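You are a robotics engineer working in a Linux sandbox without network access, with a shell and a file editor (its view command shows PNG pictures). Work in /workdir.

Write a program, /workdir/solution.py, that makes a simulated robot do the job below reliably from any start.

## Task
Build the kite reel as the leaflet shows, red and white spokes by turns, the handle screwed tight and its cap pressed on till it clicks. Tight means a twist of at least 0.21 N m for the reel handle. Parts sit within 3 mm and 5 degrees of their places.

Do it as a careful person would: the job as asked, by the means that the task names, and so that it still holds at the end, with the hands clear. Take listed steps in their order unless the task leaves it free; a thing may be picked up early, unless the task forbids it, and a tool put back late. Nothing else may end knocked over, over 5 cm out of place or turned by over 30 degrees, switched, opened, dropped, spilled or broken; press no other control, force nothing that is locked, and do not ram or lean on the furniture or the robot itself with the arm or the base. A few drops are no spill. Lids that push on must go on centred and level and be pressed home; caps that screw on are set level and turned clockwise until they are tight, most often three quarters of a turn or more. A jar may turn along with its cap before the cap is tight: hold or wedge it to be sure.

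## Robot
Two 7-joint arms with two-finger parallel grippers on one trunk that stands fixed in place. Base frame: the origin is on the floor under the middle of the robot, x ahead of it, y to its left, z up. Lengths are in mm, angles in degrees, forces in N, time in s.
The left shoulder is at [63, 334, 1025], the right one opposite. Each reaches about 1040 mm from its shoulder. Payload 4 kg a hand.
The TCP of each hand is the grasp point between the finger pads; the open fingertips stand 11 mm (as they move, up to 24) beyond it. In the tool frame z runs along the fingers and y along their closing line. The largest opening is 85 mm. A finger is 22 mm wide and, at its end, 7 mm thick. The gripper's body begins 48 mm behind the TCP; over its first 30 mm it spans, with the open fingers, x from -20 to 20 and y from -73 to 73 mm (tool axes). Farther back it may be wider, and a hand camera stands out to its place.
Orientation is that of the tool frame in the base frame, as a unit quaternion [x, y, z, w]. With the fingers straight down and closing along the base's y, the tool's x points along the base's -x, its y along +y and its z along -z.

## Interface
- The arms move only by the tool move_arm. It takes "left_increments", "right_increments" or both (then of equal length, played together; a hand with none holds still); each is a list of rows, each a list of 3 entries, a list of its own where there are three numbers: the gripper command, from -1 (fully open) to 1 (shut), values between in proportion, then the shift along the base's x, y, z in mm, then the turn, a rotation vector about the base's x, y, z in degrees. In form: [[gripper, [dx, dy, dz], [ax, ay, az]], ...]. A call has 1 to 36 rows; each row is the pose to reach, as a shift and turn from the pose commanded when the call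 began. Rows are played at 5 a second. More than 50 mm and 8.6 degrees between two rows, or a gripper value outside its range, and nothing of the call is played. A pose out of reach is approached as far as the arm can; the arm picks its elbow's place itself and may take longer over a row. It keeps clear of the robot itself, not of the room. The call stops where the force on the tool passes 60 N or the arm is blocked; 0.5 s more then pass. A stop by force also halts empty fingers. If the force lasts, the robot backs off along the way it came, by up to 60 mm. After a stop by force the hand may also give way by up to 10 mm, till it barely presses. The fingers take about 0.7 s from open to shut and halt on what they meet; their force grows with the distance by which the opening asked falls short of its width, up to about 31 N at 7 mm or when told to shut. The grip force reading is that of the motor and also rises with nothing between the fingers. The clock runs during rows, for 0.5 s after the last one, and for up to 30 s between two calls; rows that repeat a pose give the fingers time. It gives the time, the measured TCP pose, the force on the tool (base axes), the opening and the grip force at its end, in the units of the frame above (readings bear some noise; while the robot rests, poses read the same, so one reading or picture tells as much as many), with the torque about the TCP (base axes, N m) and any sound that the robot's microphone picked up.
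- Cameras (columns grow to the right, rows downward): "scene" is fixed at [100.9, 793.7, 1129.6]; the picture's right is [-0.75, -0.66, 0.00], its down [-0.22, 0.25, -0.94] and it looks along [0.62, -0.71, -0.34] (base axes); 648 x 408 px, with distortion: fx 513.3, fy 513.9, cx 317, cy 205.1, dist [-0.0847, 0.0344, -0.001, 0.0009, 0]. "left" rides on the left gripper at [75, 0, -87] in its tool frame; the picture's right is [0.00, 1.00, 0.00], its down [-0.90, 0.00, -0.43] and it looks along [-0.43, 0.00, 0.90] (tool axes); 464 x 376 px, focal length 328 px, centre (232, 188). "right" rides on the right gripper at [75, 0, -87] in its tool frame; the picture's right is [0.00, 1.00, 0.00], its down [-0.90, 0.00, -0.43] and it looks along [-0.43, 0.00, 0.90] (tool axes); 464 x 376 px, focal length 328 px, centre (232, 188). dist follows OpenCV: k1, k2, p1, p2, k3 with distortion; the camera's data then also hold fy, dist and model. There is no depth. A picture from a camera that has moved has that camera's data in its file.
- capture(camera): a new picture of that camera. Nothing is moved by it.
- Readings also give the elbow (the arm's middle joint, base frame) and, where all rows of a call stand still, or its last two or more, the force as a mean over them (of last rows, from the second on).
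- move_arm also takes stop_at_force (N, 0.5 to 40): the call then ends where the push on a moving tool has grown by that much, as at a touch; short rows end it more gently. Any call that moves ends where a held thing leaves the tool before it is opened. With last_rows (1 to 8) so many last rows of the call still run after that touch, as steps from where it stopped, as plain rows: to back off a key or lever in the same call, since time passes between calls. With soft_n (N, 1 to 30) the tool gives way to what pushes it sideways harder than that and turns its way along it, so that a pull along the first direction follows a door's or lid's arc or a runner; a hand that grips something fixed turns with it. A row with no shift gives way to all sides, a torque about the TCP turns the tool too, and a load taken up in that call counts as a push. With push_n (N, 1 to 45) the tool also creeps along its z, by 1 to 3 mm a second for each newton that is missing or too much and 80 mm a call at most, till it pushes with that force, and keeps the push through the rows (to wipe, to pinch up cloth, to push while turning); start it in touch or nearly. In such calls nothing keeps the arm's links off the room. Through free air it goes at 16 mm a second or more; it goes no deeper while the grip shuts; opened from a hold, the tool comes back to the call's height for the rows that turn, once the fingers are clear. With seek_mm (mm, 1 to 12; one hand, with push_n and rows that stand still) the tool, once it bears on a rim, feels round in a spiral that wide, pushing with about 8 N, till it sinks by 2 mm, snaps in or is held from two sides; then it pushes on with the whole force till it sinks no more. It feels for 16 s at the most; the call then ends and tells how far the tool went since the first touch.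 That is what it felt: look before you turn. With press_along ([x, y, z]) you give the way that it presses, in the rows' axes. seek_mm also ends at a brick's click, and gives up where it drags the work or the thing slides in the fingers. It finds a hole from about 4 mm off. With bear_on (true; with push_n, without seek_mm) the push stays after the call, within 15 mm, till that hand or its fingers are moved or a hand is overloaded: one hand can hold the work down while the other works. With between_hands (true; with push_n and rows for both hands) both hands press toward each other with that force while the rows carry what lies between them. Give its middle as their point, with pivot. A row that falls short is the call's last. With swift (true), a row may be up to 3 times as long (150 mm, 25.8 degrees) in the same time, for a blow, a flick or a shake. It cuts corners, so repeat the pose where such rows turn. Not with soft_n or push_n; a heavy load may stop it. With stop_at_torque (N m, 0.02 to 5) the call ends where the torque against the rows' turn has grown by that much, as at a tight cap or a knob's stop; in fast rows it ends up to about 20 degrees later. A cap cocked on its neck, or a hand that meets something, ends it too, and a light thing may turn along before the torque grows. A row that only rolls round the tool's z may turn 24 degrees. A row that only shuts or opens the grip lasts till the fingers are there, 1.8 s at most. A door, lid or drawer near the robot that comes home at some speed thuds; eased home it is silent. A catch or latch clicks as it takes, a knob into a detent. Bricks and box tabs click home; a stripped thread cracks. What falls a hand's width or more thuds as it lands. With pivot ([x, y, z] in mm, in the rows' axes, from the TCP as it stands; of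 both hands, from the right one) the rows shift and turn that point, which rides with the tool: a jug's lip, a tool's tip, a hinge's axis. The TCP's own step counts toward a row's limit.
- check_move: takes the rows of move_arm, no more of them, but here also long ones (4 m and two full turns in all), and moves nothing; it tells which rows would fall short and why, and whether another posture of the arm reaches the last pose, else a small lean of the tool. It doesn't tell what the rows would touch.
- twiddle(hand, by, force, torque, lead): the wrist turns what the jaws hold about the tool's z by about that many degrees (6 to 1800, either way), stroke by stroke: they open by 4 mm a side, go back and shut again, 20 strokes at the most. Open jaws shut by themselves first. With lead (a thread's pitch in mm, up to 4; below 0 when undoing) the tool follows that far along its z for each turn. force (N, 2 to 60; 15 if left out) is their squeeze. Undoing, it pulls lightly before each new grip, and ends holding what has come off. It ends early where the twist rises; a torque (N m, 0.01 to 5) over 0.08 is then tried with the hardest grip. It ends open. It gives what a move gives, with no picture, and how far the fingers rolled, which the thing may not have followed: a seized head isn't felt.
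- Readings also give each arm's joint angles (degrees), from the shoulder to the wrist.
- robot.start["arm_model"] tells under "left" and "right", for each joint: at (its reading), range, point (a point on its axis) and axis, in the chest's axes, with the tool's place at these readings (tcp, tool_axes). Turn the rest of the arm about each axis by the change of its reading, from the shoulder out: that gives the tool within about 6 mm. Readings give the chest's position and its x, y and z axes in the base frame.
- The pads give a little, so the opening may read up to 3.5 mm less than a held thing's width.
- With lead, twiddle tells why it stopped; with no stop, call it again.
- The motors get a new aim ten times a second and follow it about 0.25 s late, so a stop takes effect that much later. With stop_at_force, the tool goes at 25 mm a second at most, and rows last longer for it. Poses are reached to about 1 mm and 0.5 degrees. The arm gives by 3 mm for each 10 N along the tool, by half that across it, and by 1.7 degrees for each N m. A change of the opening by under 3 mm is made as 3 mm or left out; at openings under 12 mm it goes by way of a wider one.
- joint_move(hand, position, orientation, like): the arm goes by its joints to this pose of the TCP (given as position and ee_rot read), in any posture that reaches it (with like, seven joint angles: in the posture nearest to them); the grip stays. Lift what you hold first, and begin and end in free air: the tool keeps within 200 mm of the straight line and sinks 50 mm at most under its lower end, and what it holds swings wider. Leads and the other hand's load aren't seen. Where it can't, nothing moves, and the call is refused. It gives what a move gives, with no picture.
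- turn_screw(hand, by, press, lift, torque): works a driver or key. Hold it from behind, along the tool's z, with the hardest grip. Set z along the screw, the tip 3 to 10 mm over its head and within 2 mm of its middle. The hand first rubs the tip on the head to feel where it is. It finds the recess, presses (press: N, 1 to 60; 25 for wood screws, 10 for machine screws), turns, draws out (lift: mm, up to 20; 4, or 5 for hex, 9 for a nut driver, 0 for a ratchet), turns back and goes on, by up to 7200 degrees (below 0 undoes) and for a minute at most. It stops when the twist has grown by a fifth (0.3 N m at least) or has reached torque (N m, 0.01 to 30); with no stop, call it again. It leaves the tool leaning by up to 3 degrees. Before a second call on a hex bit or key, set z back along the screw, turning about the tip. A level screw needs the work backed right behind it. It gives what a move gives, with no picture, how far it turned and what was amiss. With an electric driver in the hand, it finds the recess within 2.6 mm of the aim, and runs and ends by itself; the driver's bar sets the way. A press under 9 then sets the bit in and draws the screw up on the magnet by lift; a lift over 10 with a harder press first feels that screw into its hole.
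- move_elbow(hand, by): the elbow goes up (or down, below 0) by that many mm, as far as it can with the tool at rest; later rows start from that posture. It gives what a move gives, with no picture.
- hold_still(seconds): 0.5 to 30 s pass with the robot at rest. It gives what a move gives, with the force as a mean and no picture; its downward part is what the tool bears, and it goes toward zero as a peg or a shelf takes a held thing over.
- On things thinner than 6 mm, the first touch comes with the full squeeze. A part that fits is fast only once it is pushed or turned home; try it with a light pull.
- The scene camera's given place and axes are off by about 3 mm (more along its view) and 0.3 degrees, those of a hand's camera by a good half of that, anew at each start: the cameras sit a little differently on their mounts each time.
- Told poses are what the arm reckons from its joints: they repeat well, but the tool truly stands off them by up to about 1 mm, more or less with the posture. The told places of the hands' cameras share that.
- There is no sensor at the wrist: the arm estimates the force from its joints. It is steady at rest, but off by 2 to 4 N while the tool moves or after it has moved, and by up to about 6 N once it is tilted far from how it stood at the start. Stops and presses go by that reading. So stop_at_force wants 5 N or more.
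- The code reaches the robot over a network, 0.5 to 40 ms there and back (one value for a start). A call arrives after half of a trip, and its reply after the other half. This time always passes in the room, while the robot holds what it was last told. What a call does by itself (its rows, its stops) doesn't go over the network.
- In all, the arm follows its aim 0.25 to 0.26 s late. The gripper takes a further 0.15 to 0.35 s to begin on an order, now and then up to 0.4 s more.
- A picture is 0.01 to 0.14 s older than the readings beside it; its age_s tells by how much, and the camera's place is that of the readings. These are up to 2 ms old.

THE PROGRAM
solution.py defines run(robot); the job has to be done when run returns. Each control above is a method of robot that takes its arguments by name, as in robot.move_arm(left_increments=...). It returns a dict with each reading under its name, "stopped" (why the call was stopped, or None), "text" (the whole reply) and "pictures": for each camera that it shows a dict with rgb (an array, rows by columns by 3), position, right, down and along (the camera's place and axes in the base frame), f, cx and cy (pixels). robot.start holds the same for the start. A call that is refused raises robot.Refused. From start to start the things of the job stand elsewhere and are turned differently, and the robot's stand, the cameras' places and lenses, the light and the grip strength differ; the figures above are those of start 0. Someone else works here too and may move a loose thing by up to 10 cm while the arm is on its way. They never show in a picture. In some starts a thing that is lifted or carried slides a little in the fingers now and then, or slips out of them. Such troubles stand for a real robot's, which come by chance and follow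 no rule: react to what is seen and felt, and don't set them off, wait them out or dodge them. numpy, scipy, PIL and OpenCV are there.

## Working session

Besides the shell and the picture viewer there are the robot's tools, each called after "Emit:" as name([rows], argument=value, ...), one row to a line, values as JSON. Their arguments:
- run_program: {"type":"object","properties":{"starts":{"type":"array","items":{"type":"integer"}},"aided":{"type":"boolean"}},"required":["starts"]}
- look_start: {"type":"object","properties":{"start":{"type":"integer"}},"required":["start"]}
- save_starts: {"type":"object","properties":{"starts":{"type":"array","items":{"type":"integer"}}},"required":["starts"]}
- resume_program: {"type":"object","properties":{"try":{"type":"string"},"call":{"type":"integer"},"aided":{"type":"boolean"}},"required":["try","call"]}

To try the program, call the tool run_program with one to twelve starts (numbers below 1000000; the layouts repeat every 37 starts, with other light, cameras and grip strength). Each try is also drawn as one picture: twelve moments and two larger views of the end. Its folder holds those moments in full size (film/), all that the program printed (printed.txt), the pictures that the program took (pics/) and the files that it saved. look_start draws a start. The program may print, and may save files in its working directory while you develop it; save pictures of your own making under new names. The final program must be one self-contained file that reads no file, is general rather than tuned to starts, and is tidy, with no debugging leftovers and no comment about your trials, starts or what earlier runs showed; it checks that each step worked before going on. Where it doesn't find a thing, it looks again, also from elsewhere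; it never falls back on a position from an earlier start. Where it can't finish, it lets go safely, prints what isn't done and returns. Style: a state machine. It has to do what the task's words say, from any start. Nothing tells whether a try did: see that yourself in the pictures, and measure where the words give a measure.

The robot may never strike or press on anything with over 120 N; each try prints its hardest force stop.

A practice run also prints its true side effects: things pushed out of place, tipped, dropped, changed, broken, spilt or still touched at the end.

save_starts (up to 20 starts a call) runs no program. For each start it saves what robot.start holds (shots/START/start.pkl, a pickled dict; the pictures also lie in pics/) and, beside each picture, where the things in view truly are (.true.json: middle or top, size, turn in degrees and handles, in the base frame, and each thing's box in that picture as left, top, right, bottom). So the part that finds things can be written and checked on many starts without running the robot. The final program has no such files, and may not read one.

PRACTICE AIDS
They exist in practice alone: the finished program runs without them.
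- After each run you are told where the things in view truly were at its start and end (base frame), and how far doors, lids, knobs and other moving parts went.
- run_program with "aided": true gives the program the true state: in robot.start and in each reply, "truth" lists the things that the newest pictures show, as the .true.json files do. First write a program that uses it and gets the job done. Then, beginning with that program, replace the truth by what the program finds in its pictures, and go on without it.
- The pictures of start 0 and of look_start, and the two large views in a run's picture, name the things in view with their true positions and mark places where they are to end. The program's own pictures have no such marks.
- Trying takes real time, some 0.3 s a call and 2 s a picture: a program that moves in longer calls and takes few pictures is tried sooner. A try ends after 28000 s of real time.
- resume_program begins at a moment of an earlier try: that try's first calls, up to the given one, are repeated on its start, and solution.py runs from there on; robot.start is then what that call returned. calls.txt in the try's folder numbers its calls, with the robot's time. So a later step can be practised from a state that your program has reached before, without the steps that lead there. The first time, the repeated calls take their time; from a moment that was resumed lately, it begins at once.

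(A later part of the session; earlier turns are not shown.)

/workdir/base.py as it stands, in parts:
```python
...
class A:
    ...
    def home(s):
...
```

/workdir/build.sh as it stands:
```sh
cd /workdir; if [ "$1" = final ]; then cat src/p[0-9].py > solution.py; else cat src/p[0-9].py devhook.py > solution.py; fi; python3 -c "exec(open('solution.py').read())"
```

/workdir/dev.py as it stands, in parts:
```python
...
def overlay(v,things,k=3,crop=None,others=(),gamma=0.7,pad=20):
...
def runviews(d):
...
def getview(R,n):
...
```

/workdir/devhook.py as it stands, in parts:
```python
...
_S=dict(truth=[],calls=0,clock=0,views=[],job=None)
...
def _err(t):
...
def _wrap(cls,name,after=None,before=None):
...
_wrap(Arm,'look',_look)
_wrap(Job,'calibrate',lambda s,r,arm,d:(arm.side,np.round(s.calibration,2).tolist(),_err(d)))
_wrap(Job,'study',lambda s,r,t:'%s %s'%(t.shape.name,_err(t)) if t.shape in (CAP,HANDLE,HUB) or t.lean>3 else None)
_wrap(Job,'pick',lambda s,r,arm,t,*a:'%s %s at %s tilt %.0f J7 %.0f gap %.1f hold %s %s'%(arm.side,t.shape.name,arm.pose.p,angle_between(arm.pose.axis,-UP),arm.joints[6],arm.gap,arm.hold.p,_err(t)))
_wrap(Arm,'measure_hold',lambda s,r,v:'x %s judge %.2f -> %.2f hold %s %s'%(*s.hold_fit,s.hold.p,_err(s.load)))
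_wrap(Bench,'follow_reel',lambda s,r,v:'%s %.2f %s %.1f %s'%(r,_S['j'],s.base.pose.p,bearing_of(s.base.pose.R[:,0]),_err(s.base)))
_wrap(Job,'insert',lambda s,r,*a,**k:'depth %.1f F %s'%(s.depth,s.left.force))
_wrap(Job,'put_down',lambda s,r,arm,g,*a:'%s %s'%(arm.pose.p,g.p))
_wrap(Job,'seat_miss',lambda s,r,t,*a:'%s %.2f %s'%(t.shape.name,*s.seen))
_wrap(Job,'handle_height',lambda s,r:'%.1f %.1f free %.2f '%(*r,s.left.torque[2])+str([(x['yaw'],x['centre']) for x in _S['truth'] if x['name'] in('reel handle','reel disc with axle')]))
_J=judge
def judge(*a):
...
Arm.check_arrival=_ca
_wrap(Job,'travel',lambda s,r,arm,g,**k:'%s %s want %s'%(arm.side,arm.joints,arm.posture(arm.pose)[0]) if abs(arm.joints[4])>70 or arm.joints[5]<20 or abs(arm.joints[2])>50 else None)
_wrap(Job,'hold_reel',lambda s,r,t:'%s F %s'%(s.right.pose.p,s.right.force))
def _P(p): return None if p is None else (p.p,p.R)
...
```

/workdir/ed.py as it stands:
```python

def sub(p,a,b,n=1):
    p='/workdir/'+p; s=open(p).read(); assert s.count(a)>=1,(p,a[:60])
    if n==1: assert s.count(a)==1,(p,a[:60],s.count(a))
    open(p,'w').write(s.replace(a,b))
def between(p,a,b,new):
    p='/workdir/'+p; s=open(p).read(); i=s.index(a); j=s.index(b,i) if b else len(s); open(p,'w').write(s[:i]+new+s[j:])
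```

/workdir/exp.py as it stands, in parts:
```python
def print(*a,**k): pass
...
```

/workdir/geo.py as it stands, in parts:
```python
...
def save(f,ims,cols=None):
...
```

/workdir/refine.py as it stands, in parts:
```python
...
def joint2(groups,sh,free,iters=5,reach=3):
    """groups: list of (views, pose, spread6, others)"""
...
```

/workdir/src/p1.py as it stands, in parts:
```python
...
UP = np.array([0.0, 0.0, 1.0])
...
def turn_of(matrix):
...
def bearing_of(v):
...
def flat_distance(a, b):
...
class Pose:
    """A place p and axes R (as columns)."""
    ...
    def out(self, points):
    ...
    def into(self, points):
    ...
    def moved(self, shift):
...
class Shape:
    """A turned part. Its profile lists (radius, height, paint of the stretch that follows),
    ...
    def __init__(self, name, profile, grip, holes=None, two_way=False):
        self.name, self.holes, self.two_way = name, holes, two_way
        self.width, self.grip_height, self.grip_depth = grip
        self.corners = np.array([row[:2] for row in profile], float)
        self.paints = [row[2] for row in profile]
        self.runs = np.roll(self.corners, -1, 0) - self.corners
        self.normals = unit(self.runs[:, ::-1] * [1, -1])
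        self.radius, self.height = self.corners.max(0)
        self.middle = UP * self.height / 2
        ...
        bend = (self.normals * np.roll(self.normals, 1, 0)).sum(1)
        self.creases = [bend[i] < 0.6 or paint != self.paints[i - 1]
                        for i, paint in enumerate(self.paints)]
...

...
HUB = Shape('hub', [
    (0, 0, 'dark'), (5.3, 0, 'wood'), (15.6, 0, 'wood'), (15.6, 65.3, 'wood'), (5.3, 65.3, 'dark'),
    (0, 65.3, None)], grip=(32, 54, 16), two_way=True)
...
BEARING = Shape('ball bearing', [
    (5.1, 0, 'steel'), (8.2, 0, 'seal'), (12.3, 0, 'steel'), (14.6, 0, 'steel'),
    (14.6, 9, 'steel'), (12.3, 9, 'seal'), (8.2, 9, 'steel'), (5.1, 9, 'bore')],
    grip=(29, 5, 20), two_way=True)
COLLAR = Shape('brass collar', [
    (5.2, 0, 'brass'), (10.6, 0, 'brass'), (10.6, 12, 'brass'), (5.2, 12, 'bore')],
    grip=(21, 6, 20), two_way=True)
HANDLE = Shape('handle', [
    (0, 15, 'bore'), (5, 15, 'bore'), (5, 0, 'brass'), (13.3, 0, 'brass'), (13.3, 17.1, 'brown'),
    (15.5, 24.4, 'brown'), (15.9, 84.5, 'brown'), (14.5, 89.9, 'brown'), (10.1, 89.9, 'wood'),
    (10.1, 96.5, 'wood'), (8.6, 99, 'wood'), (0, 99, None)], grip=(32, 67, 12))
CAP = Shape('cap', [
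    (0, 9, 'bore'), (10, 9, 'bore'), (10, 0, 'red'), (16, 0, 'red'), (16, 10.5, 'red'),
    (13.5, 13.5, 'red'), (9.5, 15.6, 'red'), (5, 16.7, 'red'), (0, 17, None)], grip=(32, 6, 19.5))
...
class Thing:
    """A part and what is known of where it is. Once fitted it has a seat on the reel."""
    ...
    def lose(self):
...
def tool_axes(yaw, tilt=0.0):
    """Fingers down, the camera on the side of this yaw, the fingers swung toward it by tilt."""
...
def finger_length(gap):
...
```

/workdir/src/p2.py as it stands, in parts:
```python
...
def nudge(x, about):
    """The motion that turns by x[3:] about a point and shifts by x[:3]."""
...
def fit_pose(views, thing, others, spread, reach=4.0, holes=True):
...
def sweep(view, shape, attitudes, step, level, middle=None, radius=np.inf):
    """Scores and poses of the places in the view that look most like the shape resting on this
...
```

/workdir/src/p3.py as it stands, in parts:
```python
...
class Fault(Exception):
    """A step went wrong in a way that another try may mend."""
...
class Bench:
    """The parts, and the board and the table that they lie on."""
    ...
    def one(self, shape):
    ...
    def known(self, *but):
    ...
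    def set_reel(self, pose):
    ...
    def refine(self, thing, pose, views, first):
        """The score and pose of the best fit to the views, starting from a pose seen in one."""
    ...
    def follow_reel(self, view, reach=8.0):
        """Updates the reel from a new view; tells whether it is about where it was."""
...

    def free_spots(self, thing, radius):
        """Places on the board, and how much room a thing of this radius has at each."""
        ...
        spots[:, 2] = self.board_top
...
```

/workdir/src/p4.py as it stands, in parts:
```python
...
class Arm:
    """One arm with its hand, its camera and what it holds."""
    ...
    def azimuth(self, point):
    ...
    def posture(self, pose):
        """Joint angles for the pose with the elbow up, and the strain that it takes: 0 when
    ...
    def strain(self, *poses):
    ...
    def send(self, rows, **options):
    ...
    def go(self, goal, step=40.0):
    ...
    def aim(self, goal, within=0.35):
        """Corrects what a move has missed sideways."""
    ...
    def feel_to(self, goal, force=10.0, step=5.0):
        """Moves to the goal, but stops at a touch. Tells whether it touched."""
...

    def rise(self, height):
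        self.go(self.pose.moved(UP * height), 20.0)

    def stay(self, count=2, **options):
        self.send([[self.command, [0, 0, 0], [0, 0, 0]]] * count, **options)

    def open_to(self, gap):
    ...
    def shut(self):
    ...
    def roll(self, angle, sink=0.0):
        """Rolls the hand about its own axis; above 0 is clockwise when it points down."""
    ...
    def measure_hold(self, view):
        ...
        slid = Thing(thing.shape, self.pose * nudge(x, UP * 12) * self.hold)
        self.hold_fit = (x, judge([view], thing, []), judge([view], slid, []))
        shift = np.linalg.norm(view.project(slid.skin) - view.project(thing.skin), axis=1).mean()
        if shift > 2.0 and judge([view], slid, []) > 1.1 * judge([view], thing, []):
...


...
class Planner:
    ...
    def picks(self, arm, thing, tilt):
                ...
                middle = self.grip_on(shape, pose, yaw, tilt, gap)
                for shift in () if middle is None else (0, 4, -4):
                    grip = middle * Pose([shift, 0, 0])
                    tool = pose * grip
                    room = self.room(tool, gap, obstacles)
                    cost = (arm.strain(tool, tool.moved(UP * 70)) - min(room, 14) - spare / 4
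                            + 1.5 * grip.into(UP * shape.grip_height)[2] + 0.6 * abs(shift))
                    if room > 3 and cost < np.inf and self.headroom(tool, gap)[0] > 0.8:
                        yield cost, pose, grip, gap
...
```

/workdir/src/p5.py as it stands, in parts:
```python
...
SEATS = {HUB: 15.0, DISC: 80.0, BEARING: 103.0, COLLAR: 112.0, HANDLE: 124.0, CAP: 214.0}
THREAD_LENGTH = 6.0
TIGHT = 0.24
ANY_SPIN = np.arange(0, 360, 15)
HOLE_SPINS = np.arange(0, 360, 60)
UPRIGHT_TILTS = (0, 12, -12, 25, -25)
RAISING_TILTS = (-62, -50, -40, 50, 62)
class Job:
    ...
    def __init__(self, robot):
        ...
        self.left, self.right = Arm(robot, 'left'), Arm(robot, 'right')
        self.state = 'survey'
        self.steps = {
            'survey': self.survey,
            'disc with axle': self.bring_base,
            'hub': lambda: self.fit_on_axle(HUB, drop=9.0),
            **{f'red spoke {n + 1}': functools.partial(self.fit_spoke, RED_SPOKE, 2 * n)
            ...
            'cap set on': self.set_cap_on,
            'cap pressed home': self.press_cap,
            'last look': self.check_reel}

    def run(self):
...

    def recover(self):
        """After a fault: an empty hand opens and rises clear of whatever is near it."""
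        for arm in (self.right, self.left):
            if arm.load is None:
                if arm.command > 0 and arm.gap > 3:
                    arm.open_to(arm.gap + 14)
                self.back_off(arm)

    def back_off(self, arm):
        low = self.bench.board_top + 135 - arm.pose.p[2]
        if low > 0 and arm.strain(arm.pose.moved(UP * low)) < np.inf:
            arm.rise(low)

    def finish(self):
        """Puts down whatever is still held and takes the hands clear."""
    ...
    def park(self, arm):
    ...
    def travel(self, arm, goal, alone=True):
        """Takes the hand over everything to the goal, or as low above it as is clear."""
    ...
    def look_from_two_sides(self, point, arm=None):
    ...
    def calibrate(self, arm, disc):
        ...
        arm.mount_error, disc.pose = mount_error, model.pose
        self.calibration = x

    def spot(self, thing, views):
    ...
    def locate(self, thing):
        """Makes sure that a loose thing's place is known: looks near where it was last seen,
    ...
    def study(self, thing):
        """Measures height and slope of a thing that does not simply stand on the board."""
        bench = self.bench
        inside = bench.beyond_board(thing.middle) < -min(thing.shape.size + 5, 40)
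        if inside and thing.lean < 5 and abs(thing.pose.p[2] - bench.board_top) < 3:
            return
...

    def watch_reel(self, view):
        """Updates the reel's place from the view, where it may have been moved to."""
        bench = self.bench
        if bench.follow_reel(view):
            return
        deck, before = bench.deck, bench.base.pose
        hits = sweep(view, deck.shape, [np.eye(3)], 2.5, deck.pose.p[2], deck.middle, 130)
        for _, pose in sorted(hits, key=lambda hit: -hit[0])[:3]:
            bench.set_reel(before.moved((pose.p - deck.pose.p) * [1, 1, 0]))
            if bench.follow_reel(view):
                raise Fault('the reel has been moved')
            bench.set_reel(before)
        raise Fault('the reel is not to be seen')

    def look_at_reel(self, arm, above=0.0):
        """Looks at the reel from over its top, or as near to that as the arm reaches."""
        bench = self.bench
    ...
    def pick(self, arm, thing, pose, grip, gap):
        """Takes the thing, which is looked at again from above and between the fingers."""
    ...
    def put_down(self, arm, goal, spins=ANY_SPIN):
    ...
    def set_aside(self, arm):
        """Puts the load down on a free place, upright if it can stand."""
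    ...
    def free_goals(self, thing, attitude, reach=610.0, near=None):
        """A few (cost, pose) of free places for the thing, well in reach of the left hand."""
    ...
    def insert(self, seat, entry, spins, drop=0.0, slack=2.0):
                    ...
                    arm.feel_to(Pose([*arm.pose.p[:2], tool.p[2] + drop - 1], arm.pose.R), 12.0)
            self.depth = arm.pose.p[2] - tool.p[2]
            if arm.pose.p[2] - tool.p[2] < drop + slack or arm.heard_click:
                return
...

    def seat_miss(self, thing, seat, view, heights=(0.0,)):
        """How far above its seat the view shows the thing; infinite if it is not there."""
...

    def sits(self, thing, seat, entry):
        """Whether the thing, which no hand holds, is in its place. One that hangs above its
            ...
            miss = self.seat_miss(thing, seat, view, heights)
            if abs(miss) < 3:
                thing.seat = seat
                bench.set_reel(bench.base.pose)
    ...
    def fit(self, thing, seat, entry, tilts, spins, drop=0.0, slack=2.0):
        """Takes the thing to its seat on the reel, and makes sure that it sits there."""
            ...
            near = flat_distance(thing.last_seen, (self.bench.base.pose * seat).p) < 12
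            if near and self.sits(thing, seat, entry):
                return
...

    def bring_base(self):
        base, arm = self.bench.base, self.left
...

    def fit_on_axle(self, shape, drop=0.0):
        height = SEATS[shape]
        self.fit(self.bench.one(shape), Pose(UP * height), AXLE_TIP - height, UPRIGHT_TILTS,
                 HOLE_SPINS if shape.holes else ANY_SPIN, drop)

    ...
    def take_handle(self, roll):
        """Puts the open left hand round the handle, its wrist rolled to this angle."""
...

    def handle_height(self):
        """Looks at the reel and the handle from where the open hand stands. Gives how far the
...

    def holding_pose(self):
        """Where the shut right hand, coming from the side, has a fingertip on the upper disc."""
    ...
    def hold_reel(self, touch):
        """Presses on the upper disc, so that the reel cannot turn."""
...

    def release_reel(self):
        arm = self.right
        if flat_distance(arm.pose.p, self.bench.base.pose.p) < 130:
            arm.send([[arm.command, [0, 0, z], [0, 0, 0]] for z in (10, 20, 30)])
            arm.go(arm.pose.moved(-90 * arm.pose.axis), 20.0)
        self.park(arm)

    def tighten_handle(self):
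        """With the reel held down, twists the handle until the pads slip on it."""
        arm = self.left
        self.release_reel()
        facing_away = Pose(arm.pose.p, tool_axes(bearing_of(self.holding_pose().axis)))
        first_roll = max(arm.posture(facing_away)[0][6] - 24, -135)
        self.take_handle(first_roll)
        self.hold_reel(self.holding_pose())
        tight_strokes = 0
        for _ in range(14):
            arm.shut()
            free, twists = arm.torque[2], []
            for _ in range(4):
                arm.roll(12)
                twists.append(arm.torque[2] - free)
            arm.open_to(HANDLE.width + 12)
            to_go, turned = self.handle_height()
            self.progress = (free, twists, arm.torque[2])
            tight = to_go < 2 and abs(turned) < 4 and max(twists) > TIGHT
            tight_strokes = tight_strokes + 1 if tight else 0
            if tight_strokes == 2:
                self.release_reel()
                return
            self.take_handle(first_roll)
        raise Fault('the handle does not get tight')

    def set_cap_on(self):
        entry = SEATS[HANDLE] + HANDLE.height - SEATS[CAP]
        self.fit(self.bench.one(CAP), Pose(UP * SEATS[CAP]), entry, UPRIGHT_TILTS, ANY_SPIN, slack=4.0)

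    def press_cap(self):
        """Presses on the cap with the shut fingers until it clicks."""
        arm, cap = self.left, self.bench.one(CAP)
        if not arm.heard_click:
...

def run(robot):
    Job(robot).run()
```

View /workdir/runs/026_start37/film.png

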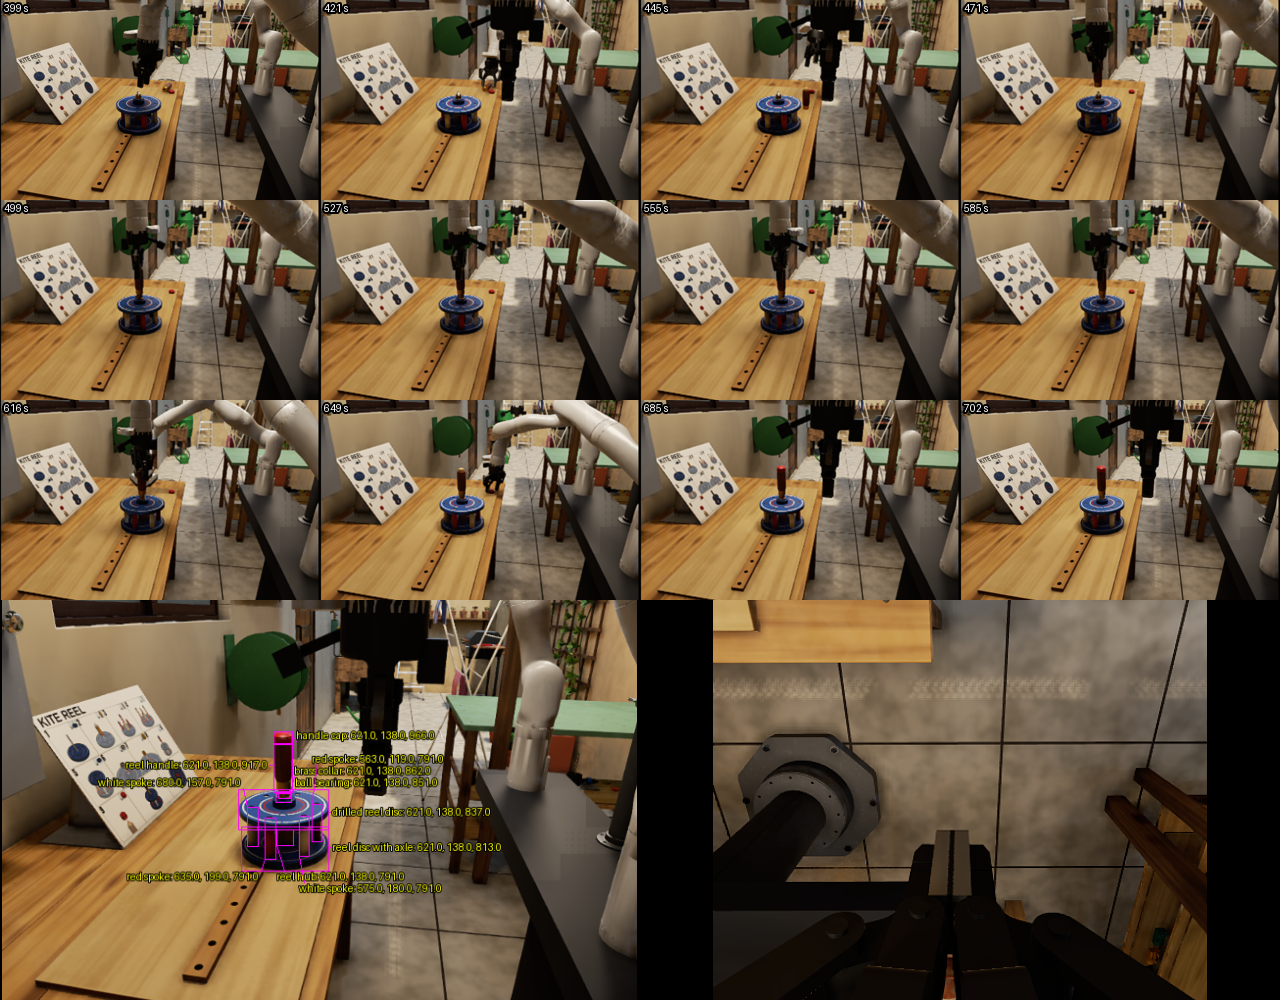

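```bash
cd /workdir && python3 - <<'E'
from ed import *
# arm
sub('src/p4.py',"""    def rise(self, height):
        self.go(self.pose.moved(UP * height), 20.0)
""","""    def rise(self, height):
        \"\"\"Goes straight up, also out of a touch.\"\"\"
        steps = np.linspace(0, height, int(height / 15) + 2)[1:]
        self.send([[self.command, [0, 0, z], [0, 0, 0]] for z in [*steps.tolist(), height]])
""")
sub('src/p4.py',"        self.hold_fit = (x, judge([view], thing, []), judge([view], slid, []))\n","")
sub('src/p4.py',"""                for shift in () if middle is None else (0, 4, -4):
                    grip = middle * Pose([shift, 0, 0])
                    tool = pose * grip
                    room = self.room(tool, gap, obstacles)
                    cost = (arm.strain(tool, tool.moved(UP * 70)) - min(room, 14) - spare / 4
                            + 1.5 * grip.into(UP * shape.grip_height)[2] + 0.6 * abs(shift))
""","""                for shift, back in () if middle is None else ((0, 0), (4, 0), (-4, 0), (0, 3), (0, 6)):
                    grip = middle * Pose([shift, 0, -back])
                    tool, depth = pose * grip, grip.into(UP * shape.grip_height)[2]
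                    if depth > finger_length(shape.width) - 0.8:
                        break
                    room = self.room(tool, gap, obstacles)
                    cost = (arm.strain(tool, tool.moved(UP * 70)) - min(room, 14) - spare / 4
                            + 1.5 * depth + 0.6 * abs(shift))
""")
# bench: search for a moved reel
sub('src/p3.py',"    def free_spots(self",'''    def search_reel(self, view, radius):
        """Looks for the reel within this radius of where it was; tells whether it was found."""
        deck, before = self.deck, self.base.pose
        hits = sweep(view, deck.shape, [np.eye(3)], 2.5, deck.pose.p[2], deck.middle, radius)
        rival = None if self.disc.seat or self.disc.pose is None else self.disc.middle
        shifts = [(pose.p - deck.pose.p) * [1, 1, 0]
                  for _, pose in sorted(hits, key=lambda hit: -hit[0])
                  if rival is None or flat_distance(pose.p, rival) > 40]
        for shift in shifts[:3]:
            self.set_reel(before.moved(shift))
            if self.follow_reel(view):
                return True
        self.set_reel(before)
        return False

    def free_spots(self''')
between('src/p5.py',"    def watch_reel(self, view):","    def look_at_reel",'''    def watch_reel(self, view):
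        """Updates the reel's place from the view; it is a fault if that has changed much."""
        if not self.bench.follow_reel(view):
            self.reel_lost = not self.bench.search_reel(view, 130)
            raise Fault('the reel is not to be seen' if self.reel_lost else 'the reel has been moved')

    def find_reel(self):
        """Looks for the reel from both sides of where it was, then all over the table."""
        near = self.bench.base.middle
        for look in (lambda: self.look_from_two_sides(near), self.look_over_table):
            if any(self.bench.search_reel(view, 250) for view in look()):
                self.reel_lost = False
                return
        raise Fault('the reel was not found')

''')
sub('src/p5.py',"        self.state = 'survey'\n","        self.reel_lost = False\n        self.state = 'survey'\n")
between('src/p5.py',"    def recover(self):","    def finish(self):",'''    def recover(self):
        """After a fault: an empty hand opens and rises clear of whatever is near it."""
        for arm in (self.right, self.left):
            height = arm.pose.p[2] - self.bench.board_top
            if arm.load is None and height < 270:
                if arm.command > 0 and arm.gap > 3:
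                    arm.open_to(arm.gap + 14)
                rise = max(135 - height, 20)
                arm.rise(rise if arm.strain(arm.pose.moved(UP * rise)) < np.inf else 20)
        if self.reel_lost:
            self.find_reel()

''')
sub('src/p5.py',"        self.calibration = x\n","")
sub('src/p5.py',"            self.depth = arm.pose.p[2] - tool.p[2]\n","")
between('src/p5.py',"    def seat_miss(self","    def sits(self",'''    def seat_miss(self, thing, seat, view, heights=(0.0,), sure=Bench.LIKELY):
        """How far above its seat the view shows the thing; infinite if it is not there."""
        others, seated = self.bench.known(thing), self.bench.base.pose * seat
        models = [Thing(thing.shape, seated.moved(UP * height)) for height in heights]
        model = max(models, key=lambda model: judge([view], model, others))
        model.pose = fit_pose([view], model, others, [0.4, 0.4, 3, 0.3, 0.3, 1], 6.0)
        return model.pose.p[2] - seated.p[2] if judge([view], model, others) > sure else np.inf

''')
sub('src/p5.py',"""        bench = self.bench
        for above, heights in ((0, [0.0]), (230, np.arange(0, entry + 3, 3.0))):
""","""        bench, lowest = self.bench, -THREAD_LENGTH * (thing.shape is HANDLE)
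        for above, heights in ((0, [0.0]), (230, np.arange(lowest, entry + 3, 3.0))):
""")
sub('src/p5.py',"            if abs(miss) < 3:\n","            if lowest - 3 < miss < 3:\n")
between('src/p5.py',"    def bring_base(self):","    def fit_on_axle",'''    def base_too_far(self):
        return flat_distance(self.bench.base.pose.p, self.left.shoulder) > 648

    def bring_base(self):
        """Brings the disc with the axle well into the left hand's reach, if it is not there."""
        base, arm = self.bench.base, self.left
        if arm.load is not base:
            self.set_aside(arm)
            self.locate(base)
            if not self.base_too_far():
                return None
            plan = self.planner.plan(arm, base, UPRIGHT_TILTS, self.free_goals(base, base.pose.R),
                                     ANY_SPIN, 20)
            if plan is None:
                raise Fault('no way to bring the disc with the axle into reach')
            self.pick(arm, base, *plan[:3])
        self.put_down(arm, self.free_goals(base, base.pose.R)[0][1], [0])
        self.watch_reel(self.look_at_reel(arm))
        return 'disc with axle'

    def fit_hub(self):
        return 'disc with axle' if self.base_too_far() else self.fit_on_axle(HUB, drop=9.0)

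''')
sub('src/p5.py',"'hub': lambda: self.fit_on_axle(HUB, drop=9.0),","'hub': self.fit_hub,")
sub('src/p5.py',"""            'cap pressed home': self.press_cap,
            'last look': self.check_reel}""","""            'cap pressed home': self.press_cap}""")
between('src/p5.py',"    def handle_height(self):","    def holding_pose(self):",'''    def grip_handle(self):
        self.left.shut()
        if abs(self.left.gap - HANDLE.width) > 3:
            self.bench.one(HANDLE).lose()
            raise Fault('the fingers did not close on the handle')

    def handle_height(self):
        """Opens the left hand and looks at the reel and the handle. Gives how far the handle
        has still to go down, and how far the reel has turned."""
        bench, handle = self.bench, self.bench.one(HANDLE)
        self.left.open_to(HANDLE.width + 12)
        view, before = self.left.look(), bench.base.pose
        self.watch_reel(view)
        miss = self.seat_miss(handle, Pose(UP * SEATS[HANDLE]), view, np.arange(THREAD_LENGTH + 1), 0.15)
        if miss == np.inf:
            raise Fault('the handle is not to be seen on the axle')
        handle.seat = Pose(UP * (SEATS[HANDLE] + np.clip(miss, 0, THREAD_LENGTH)))
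        bench.set_reel(bench.base.pose)
        return miss, turn_of(bench.base.pose.R @ before.R.T)[2]

    def run_handle_down(self):
        """Turns the handle clockwise, stroke by stroke, until it is down or the reel turns along."""
        if self.bench.one(HANDLE).seat is None:
            return 'handle set on'
        for _ in range(9):
            self.take_handle(-135)
            self.grip_handle()
            self.left.roll(270, sink=1.2)
            to_go, turned = self.handle_height()
            if to_go < (2.0 if abs(turned) > 12 else 0.3):
                return None
        raise Fault('the handle does not go down')

''')
between('src/p5.py',"    def release_reel(self):","def run(robot):",'''    def release_reel(self):
        arm = self.right
        if flat_distance(arm.pose.p, self.bench.base.pose.p) < 130:
            arm.rise(30)
            arm.go(arm.pose.moved(-90 * arm.pose.axis), 20.0)
        self.park(arm)

    def tighten_handle(self):
        """With the reel held down, twists the handle until the pads slip on it."""
        arm = self.left
        self.release_reel()
        if self.bench.one(HANDLE).seat is None:
            return 'handle set on'
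        facing_away = Pose(arm.pose.p, tool_axes(bearing_of(self.holding_pose().axis)))
        first_roll = max(arm.posture(facing_away)[0][6] - 24, -135)
        self.take_handle(first_roll)
        self.hold_reel(self.holding_pose())
        tight_strokes = 0
        for _ in range(14):
            self.grip_handle()
            twists = []
            for _ in range(4):
                arm.roll(12)
                twists.append(arm.torque[2])
            to_go, turned = self.handle_height()
            tight_strokes += to_go < 2 and abs(turned) < 4 and np.mean(twists) > TIGHT
            if tight_strokes == 2:
                self.release_reel()
                return None
            self.take_handle(first_roll)
        raise Fault('the handle does not get tight')

    def set_cap_on(self):
        entry = SEATS[HANDLE] + HANDLE.height - SEATS[CAP]
        self.fit(self.bench.one(CAP), Pose(UP * SEATS[CAP]), entry, UPRIGHT_TILTS + RAISING_TILTS,
                 ANY_SPIN, slack=4.0, proud=4.0)

    def press_cap(self):
        """Presses on the cap with the shut fingers until it clicks, and looks that it is home."""
        arm, cap = self.left, self.bench.one(CAP)
        if cap.seat is None:
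            return 'cap set on'
        top = cap.pose.out(UP * CAP.height)
        touch = Pose(top + UP * finger_length(0), tool_axes(arm.azimuth(top)))
        arm.shut()
        self.travel(arm, touch)
        arm.aim(touch.moved(UP * 10))
        arm.feel_to(touch, force=7.0, step=2.0)
        for force in (20.0, 32.0):
            arm.stay(8, push_n=force)
            if arm.heard_click:
                break
        arm.rise(30)
        arm.open_to(CAP.width + 14)
        view = self.look_at_reel(arm)
        self.watch_reel(view)
        miss = self.seat_miss(cap, cap.seat, view)
        if miss > 4:
            cap.lose()
        if miss > (2.5 if arm.heard_click else 0.8):
            raise Fault('the cap has not clicked home')
        return None


''')
sub('src/p5.py',"TIGHT = 0.24","TIGHT = 0.21")
sub('src/p5.py',", slack=4.0, proud=4.0)",", slack=4.0)")
sub('src/p5.py',"    def sits(self, thing, seat, entry):","    def sits(self, thing, seat, entry, slack):")
sub('src/p5.py',"            if lowest - 3 < miss < 3:\n","            if lowest - 3 < miss < max(slack, 3):\n")
sub('src/p5.py',"self.sits(thing, seat, entry)","self.sits(thing, seat, entry, slack)",0)
sub('src/p5.py',"AXLE_TIP - height, UPRIGHT_TILTS,\n                 HOLE_SPINS","AXLE_TIP - height, tilts,\n                 HOLE_SPINS")
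sub('src/p5.py',"        height = SEATS[shape]\n","        height, tilts = SEATS[shape], UPRIGHT_TILTS + RAISING_TILTS * (shape.height < 15)\n")
# hook
sub('devhook.py',"(arm.side,np.round(s.calibration,2).tolist(),_err(d))","'%s %s %s %s'%(arm.side,arm.mount_error.p,np.round(turn_of(arm.mount_error.R),2).tolist(),_err(d))")
between('devhook.py',"_wrap(Arm,'measure_hold'","_wrap(Bench,'follow_reel'","""_FH=Arm.fit_hold
def _fh(s,v,t):
    x=_FH(s,v,t); _S['hf']=(x,_J([v],t,[]),_J([v],Thing(t.shape,s.pose*nudge(x,UP*12)*s.hold),[])); return x
Arm.fit_hold=_fh
_wrap(Arm,'measure_hold',lambda s,r,v:'x %s judge %.2f -> %.2f hold %s %s'%(*_S['hf'],s.hold.p,_err(s.load)))
_wrap(Job,'seated_hand',lambda s,r,seat:_S.update(seated=r))
""")
sub('devhook.py',"(s.depth,s.left.force)","(s.left.pose.p[2]-_S['seated'].p[2],s.left.force)")
sub('devhook.py',"lambda s,r,t,*a:'%s %.2f %s'%(t.shape.name,*s.seen))","lambda s,r,t,*a:'%s %.2f %.1f'%(t.shape.name,_S['j'],r))")
sub('devhook.py',"if abs(arm.joints[4])>70 or arm.joints[5]<20 or abs(arm.joints[2])>50 else None","if abs(arm.joints[4])>90 or arm.joints[5]<20 or abs(arm.joints[2])>80 or abs(arm.joints[6])>150 else None")
sub('devhook.py',"_wrap(Job,'hold_reel'","_wrap(Arm,'stay',lambda s,r,*a,**k:'%s %s F %s'%(k,s.pose.p,s.force) if k else None)\n_wrap(Job,'hold_reel'")
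E
sh build.sh; cat > t.py <<'E'
exec(open('/workdir/refine.py').read())
R=runviews('026_start37'); print([(n,r['side'],r['load']) for n,(r,f) in R.items() if n>360])
ims=[]
for n in R:
    if n<370: continue
    v,b=getview(R,n); h=b.one(CAP if n>378 else HANDLE)
    ims.append(overlay(v,[h],3,480,b.known(h),gamma=0.6))
save('v/a.png',ims,4)
E
python3 t.py
```

```text
[(364, 'left', None), (373, 'left', None), (383, 'left', None), (386, 'left', None), (390, 'left', 9), (401, 'left', None), (411, 'right', None)]
```

View /workdir/v/a.png

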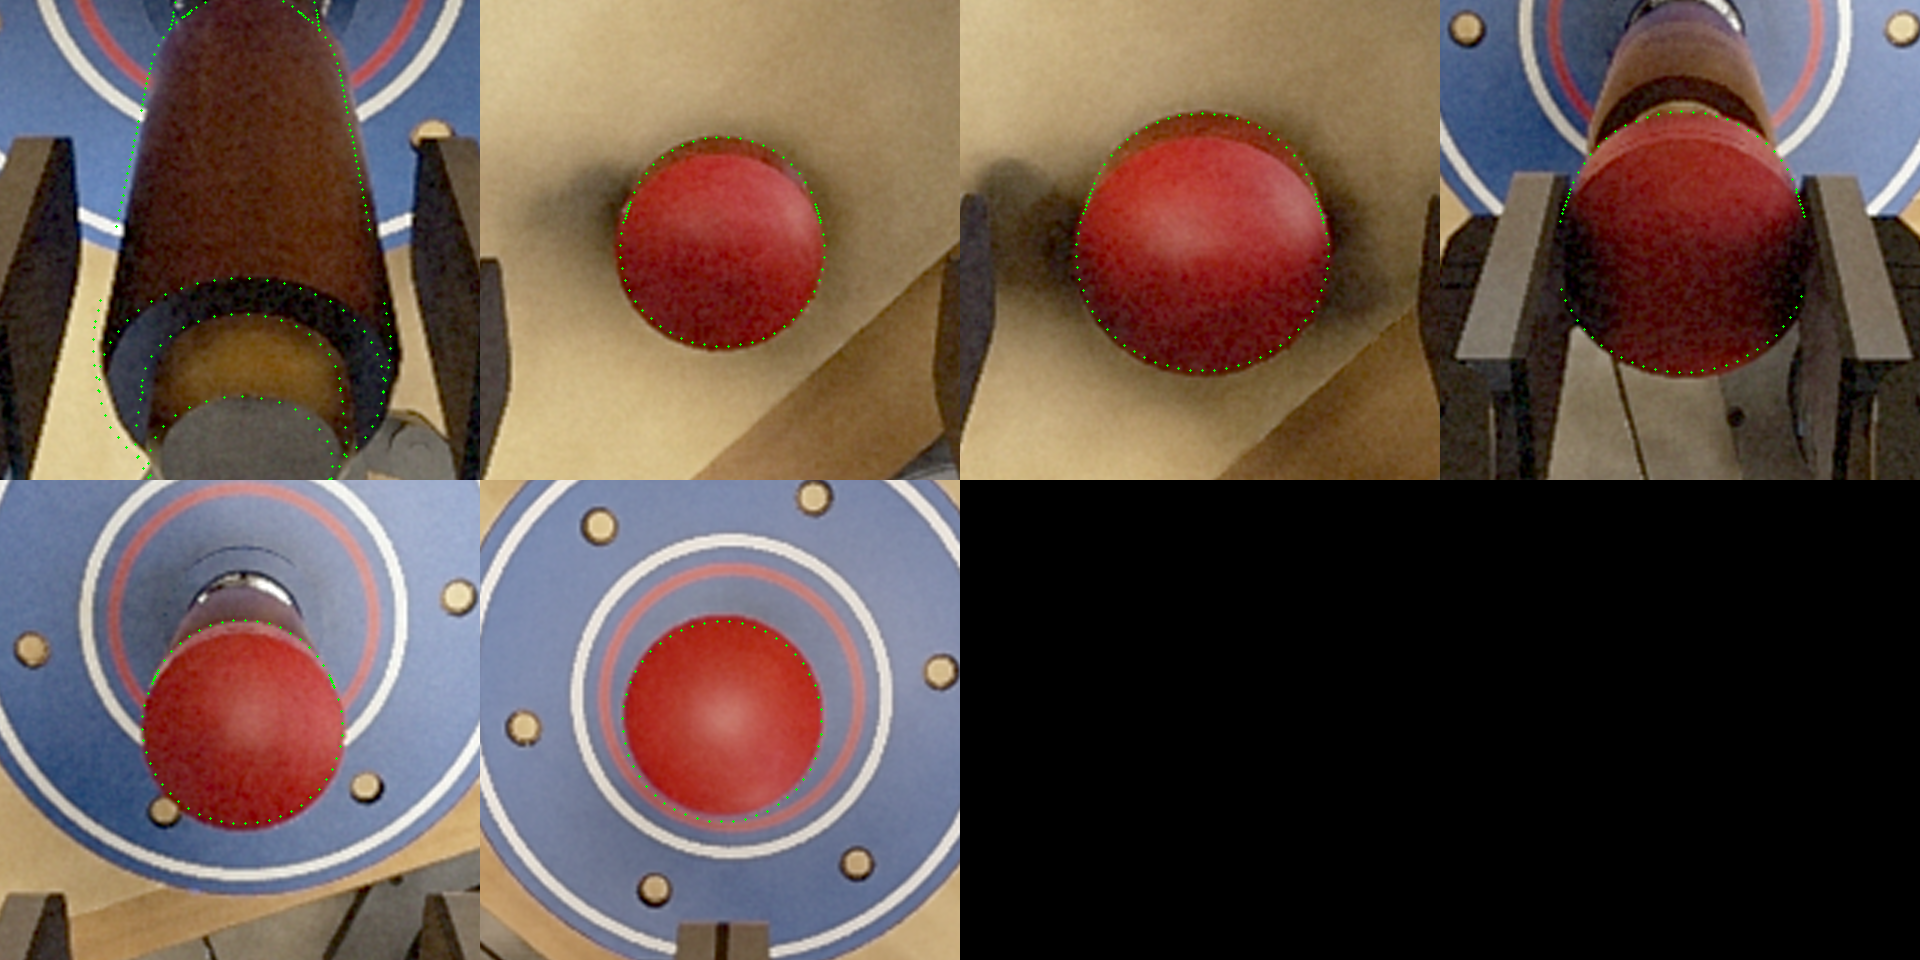

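```bash
cd /workdir && sed -i 's/bend\[i\] < 0.6 or/bend[i] < 0.75 or/' src/p1.py && cat > t.py <<'E'
exec(open('/workdir/refine.py').read())
C2=Shape('cap', [
    (0, 9, 'bore'), (10, 9, 'bore'), (10, 0, 'red'), (16, 0, 'red'), (16, 10.2, 'red'),
    (13, 12.8, 'red'), (9.5, 14.9, 'red'), (5, 16.4, 'red'), (0, 17, None)], grip=(32, 6, 19.5))
print(C2.creases)
G=[]
R=runviews('026_start37')
for ns,kind in (((383,386),1),((390,),2),((401,),2),((411,),2)):
    v,b=getview(R,ns[-1]); h=b.one(CAP); G.append(([getview(R,n)[0] for n in ns],h.pose.moved(UP*2*(ns[0]==401)),[[2,2,1,2,2,2],[2,2,.3,.3,.3,1],[1,1,.7,.5,.5,1]][kind],[]))
for run,ns in (('023_start39',(292,294,298)),('023_start46',(271,273,276)),('026_start37',(247,249,253)),('023_start43',(263,265,270))):
    R=runviews(run); ns=[n for n in ns if n in R]
    if not ns: continue
    v,b=getview(R,ns[-1]); h=b.one(CAP); G.append(([getview(R,n)[0] for n in ns],h.pose,[2,2,.3,.3,.3,1],b.known(h)))
T=joint2(G,C2,dict(r0=[(3,0)],r1=[(4,0)],h1=[(4,1)],h2=[(5,1)],h3=[(6,1)]),7)
ims=[]
for g,t in zip(G,T):
    print('%.2f'%judge(g[0][-1:],t,[]),t.pose.p-g[1].p,end=' | ')
    ims.append(overlay(g[0][0],[t],3,360,[],gamma=0.6))
save('v/a.png',ims,4)
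E
python3 t.py
```

```text
[np.True_, np.True_, np.True_, np.True_, np.True_, False, False, False, np.True_]
cap r0 15.77±0.05 r1 15.91±0.03 h1 12.62±0.15 h2 12.84±1.13 h3 14.22±0.68 rms 0.41
0.91 [ 0.44 -0.57  0.51] | 0.63 [ 0.35 -0.25  0.1 ] | 0.89 [ 0.07 -0.12 -0.36] | 0.91 [ 0.98  0.52 -1.13] | 0.81 [ 0.17  0.47 -0.18] | 0.35 [-0.45  1.08 -0.13] | 0.88 [0.39 0.67 0.23] | 0.00 [ 0.11 -0.18 -0.16] | 
```

View /workdir/v/a.png

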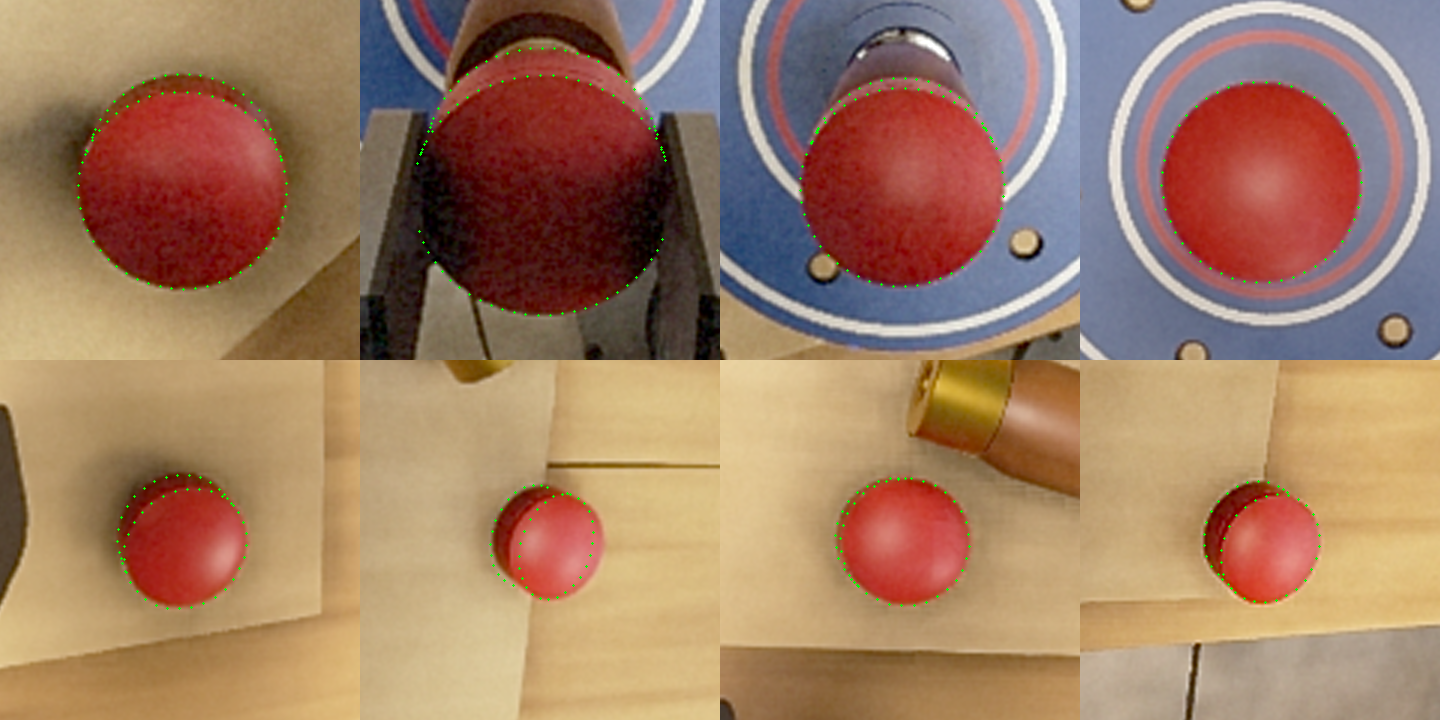

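```bash
cd /workdir && python3 - <<'E'
from ed import *
between('src/p1.py',"CAP = Shape(","OVER = ","""CAP = Shape('cap', [
    (0, 9, 'bore'), (10, 9, 'bore'), (10, 0, 'red'), (15.8, 0, 'red'), (15.9, 12.6, 'red'),
    (12, 14.5, 'red'), (7, 16.1, 'red'), (0, 17, None)], grip=(32, 6, 19.5))
""")
E
sh build.sh; (timeout 550 python3 mock.py 5 20 > m1.txt 2>&1 &  timeout 550 python3 mock.py 28 3 > m2.txt 2>&1; wait); cat m1.txt m2.txt | grep -v built
```

```text
Traceback (most recent call last):
  File "/workdir/mock.py", line 73, in <module>
    j.run()
    ~~~~~^^
  File "<string>", line 1199, in run
  File "<string>", line 1694, in fit_hub
  File "<string>", line 1697, in fit_on_axle
TypeError: can't multiply sequence by non-int of type 'numpy.bool'
Traceback (most recent call last):
  File "/workdir/mock.py", line 73, in <module>
    j.run()
    ~~~~~^^
  File "<string>", line 1199, in run
  File "<string>", line 1694, in fit_hub
  File "<string>", line 1697, in fit_on_axle
TypeError: can't multiply sequence by non-int of type 'numpy.bool'
```

```bash
cd /workdir && python3 - <<'E'
from ed import *
sub('src/p5.py',"RAISING_TILTS * (shape.height < 15)","RAISING_TILTS * (shape in (BEARING, COLLAR))")
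E
sh build.sh; (timeout 550 python3 mock.py 5 20 > m1.txt 2>&1 &  timeout 550 python3 mock.py 28 3 > m2.txt 2>&1; wait); cat m1.txt m2.txt | grep -v built
```

```text
5 t=429 cpu=29 [645. 113. 744.] r:handle(28)[ 91. -16.  11.  22.] r>[58. 54. 88. 44.] rhold98[60. 56. 67. 67.] r:cap(15) r>[72. 14. 55. 69.]
20 t=385 cpu=23 [638. 130. 744.] l:disc(25) r:handle(28)[ 51. -26.  77. 125.] r>[ 77. -61.  77. -37.] rhold99[59. 56. 67. 68.] l:cap(12)
28 t=445 cpu=30 [584.  32. 744.] l:BASE(0) l:disc(12) r:handle(28)[ 75. -38.  46. 100.] r>[ 58. -71.  68. -56.] rhold105[69. 52. 73. 55.] r:cap(12) r>[40. -0. 58.  0.]
3 t=431 cpu=26 [638. 120. 744.] l:disc(25) r:handle(28)[ 92. -48.  21.  78.] r>[60. 54. 88. 43.] rhold98[60. 56. 67. 67.] r:cap(0) r>[77. -0. 50. 20.]
```

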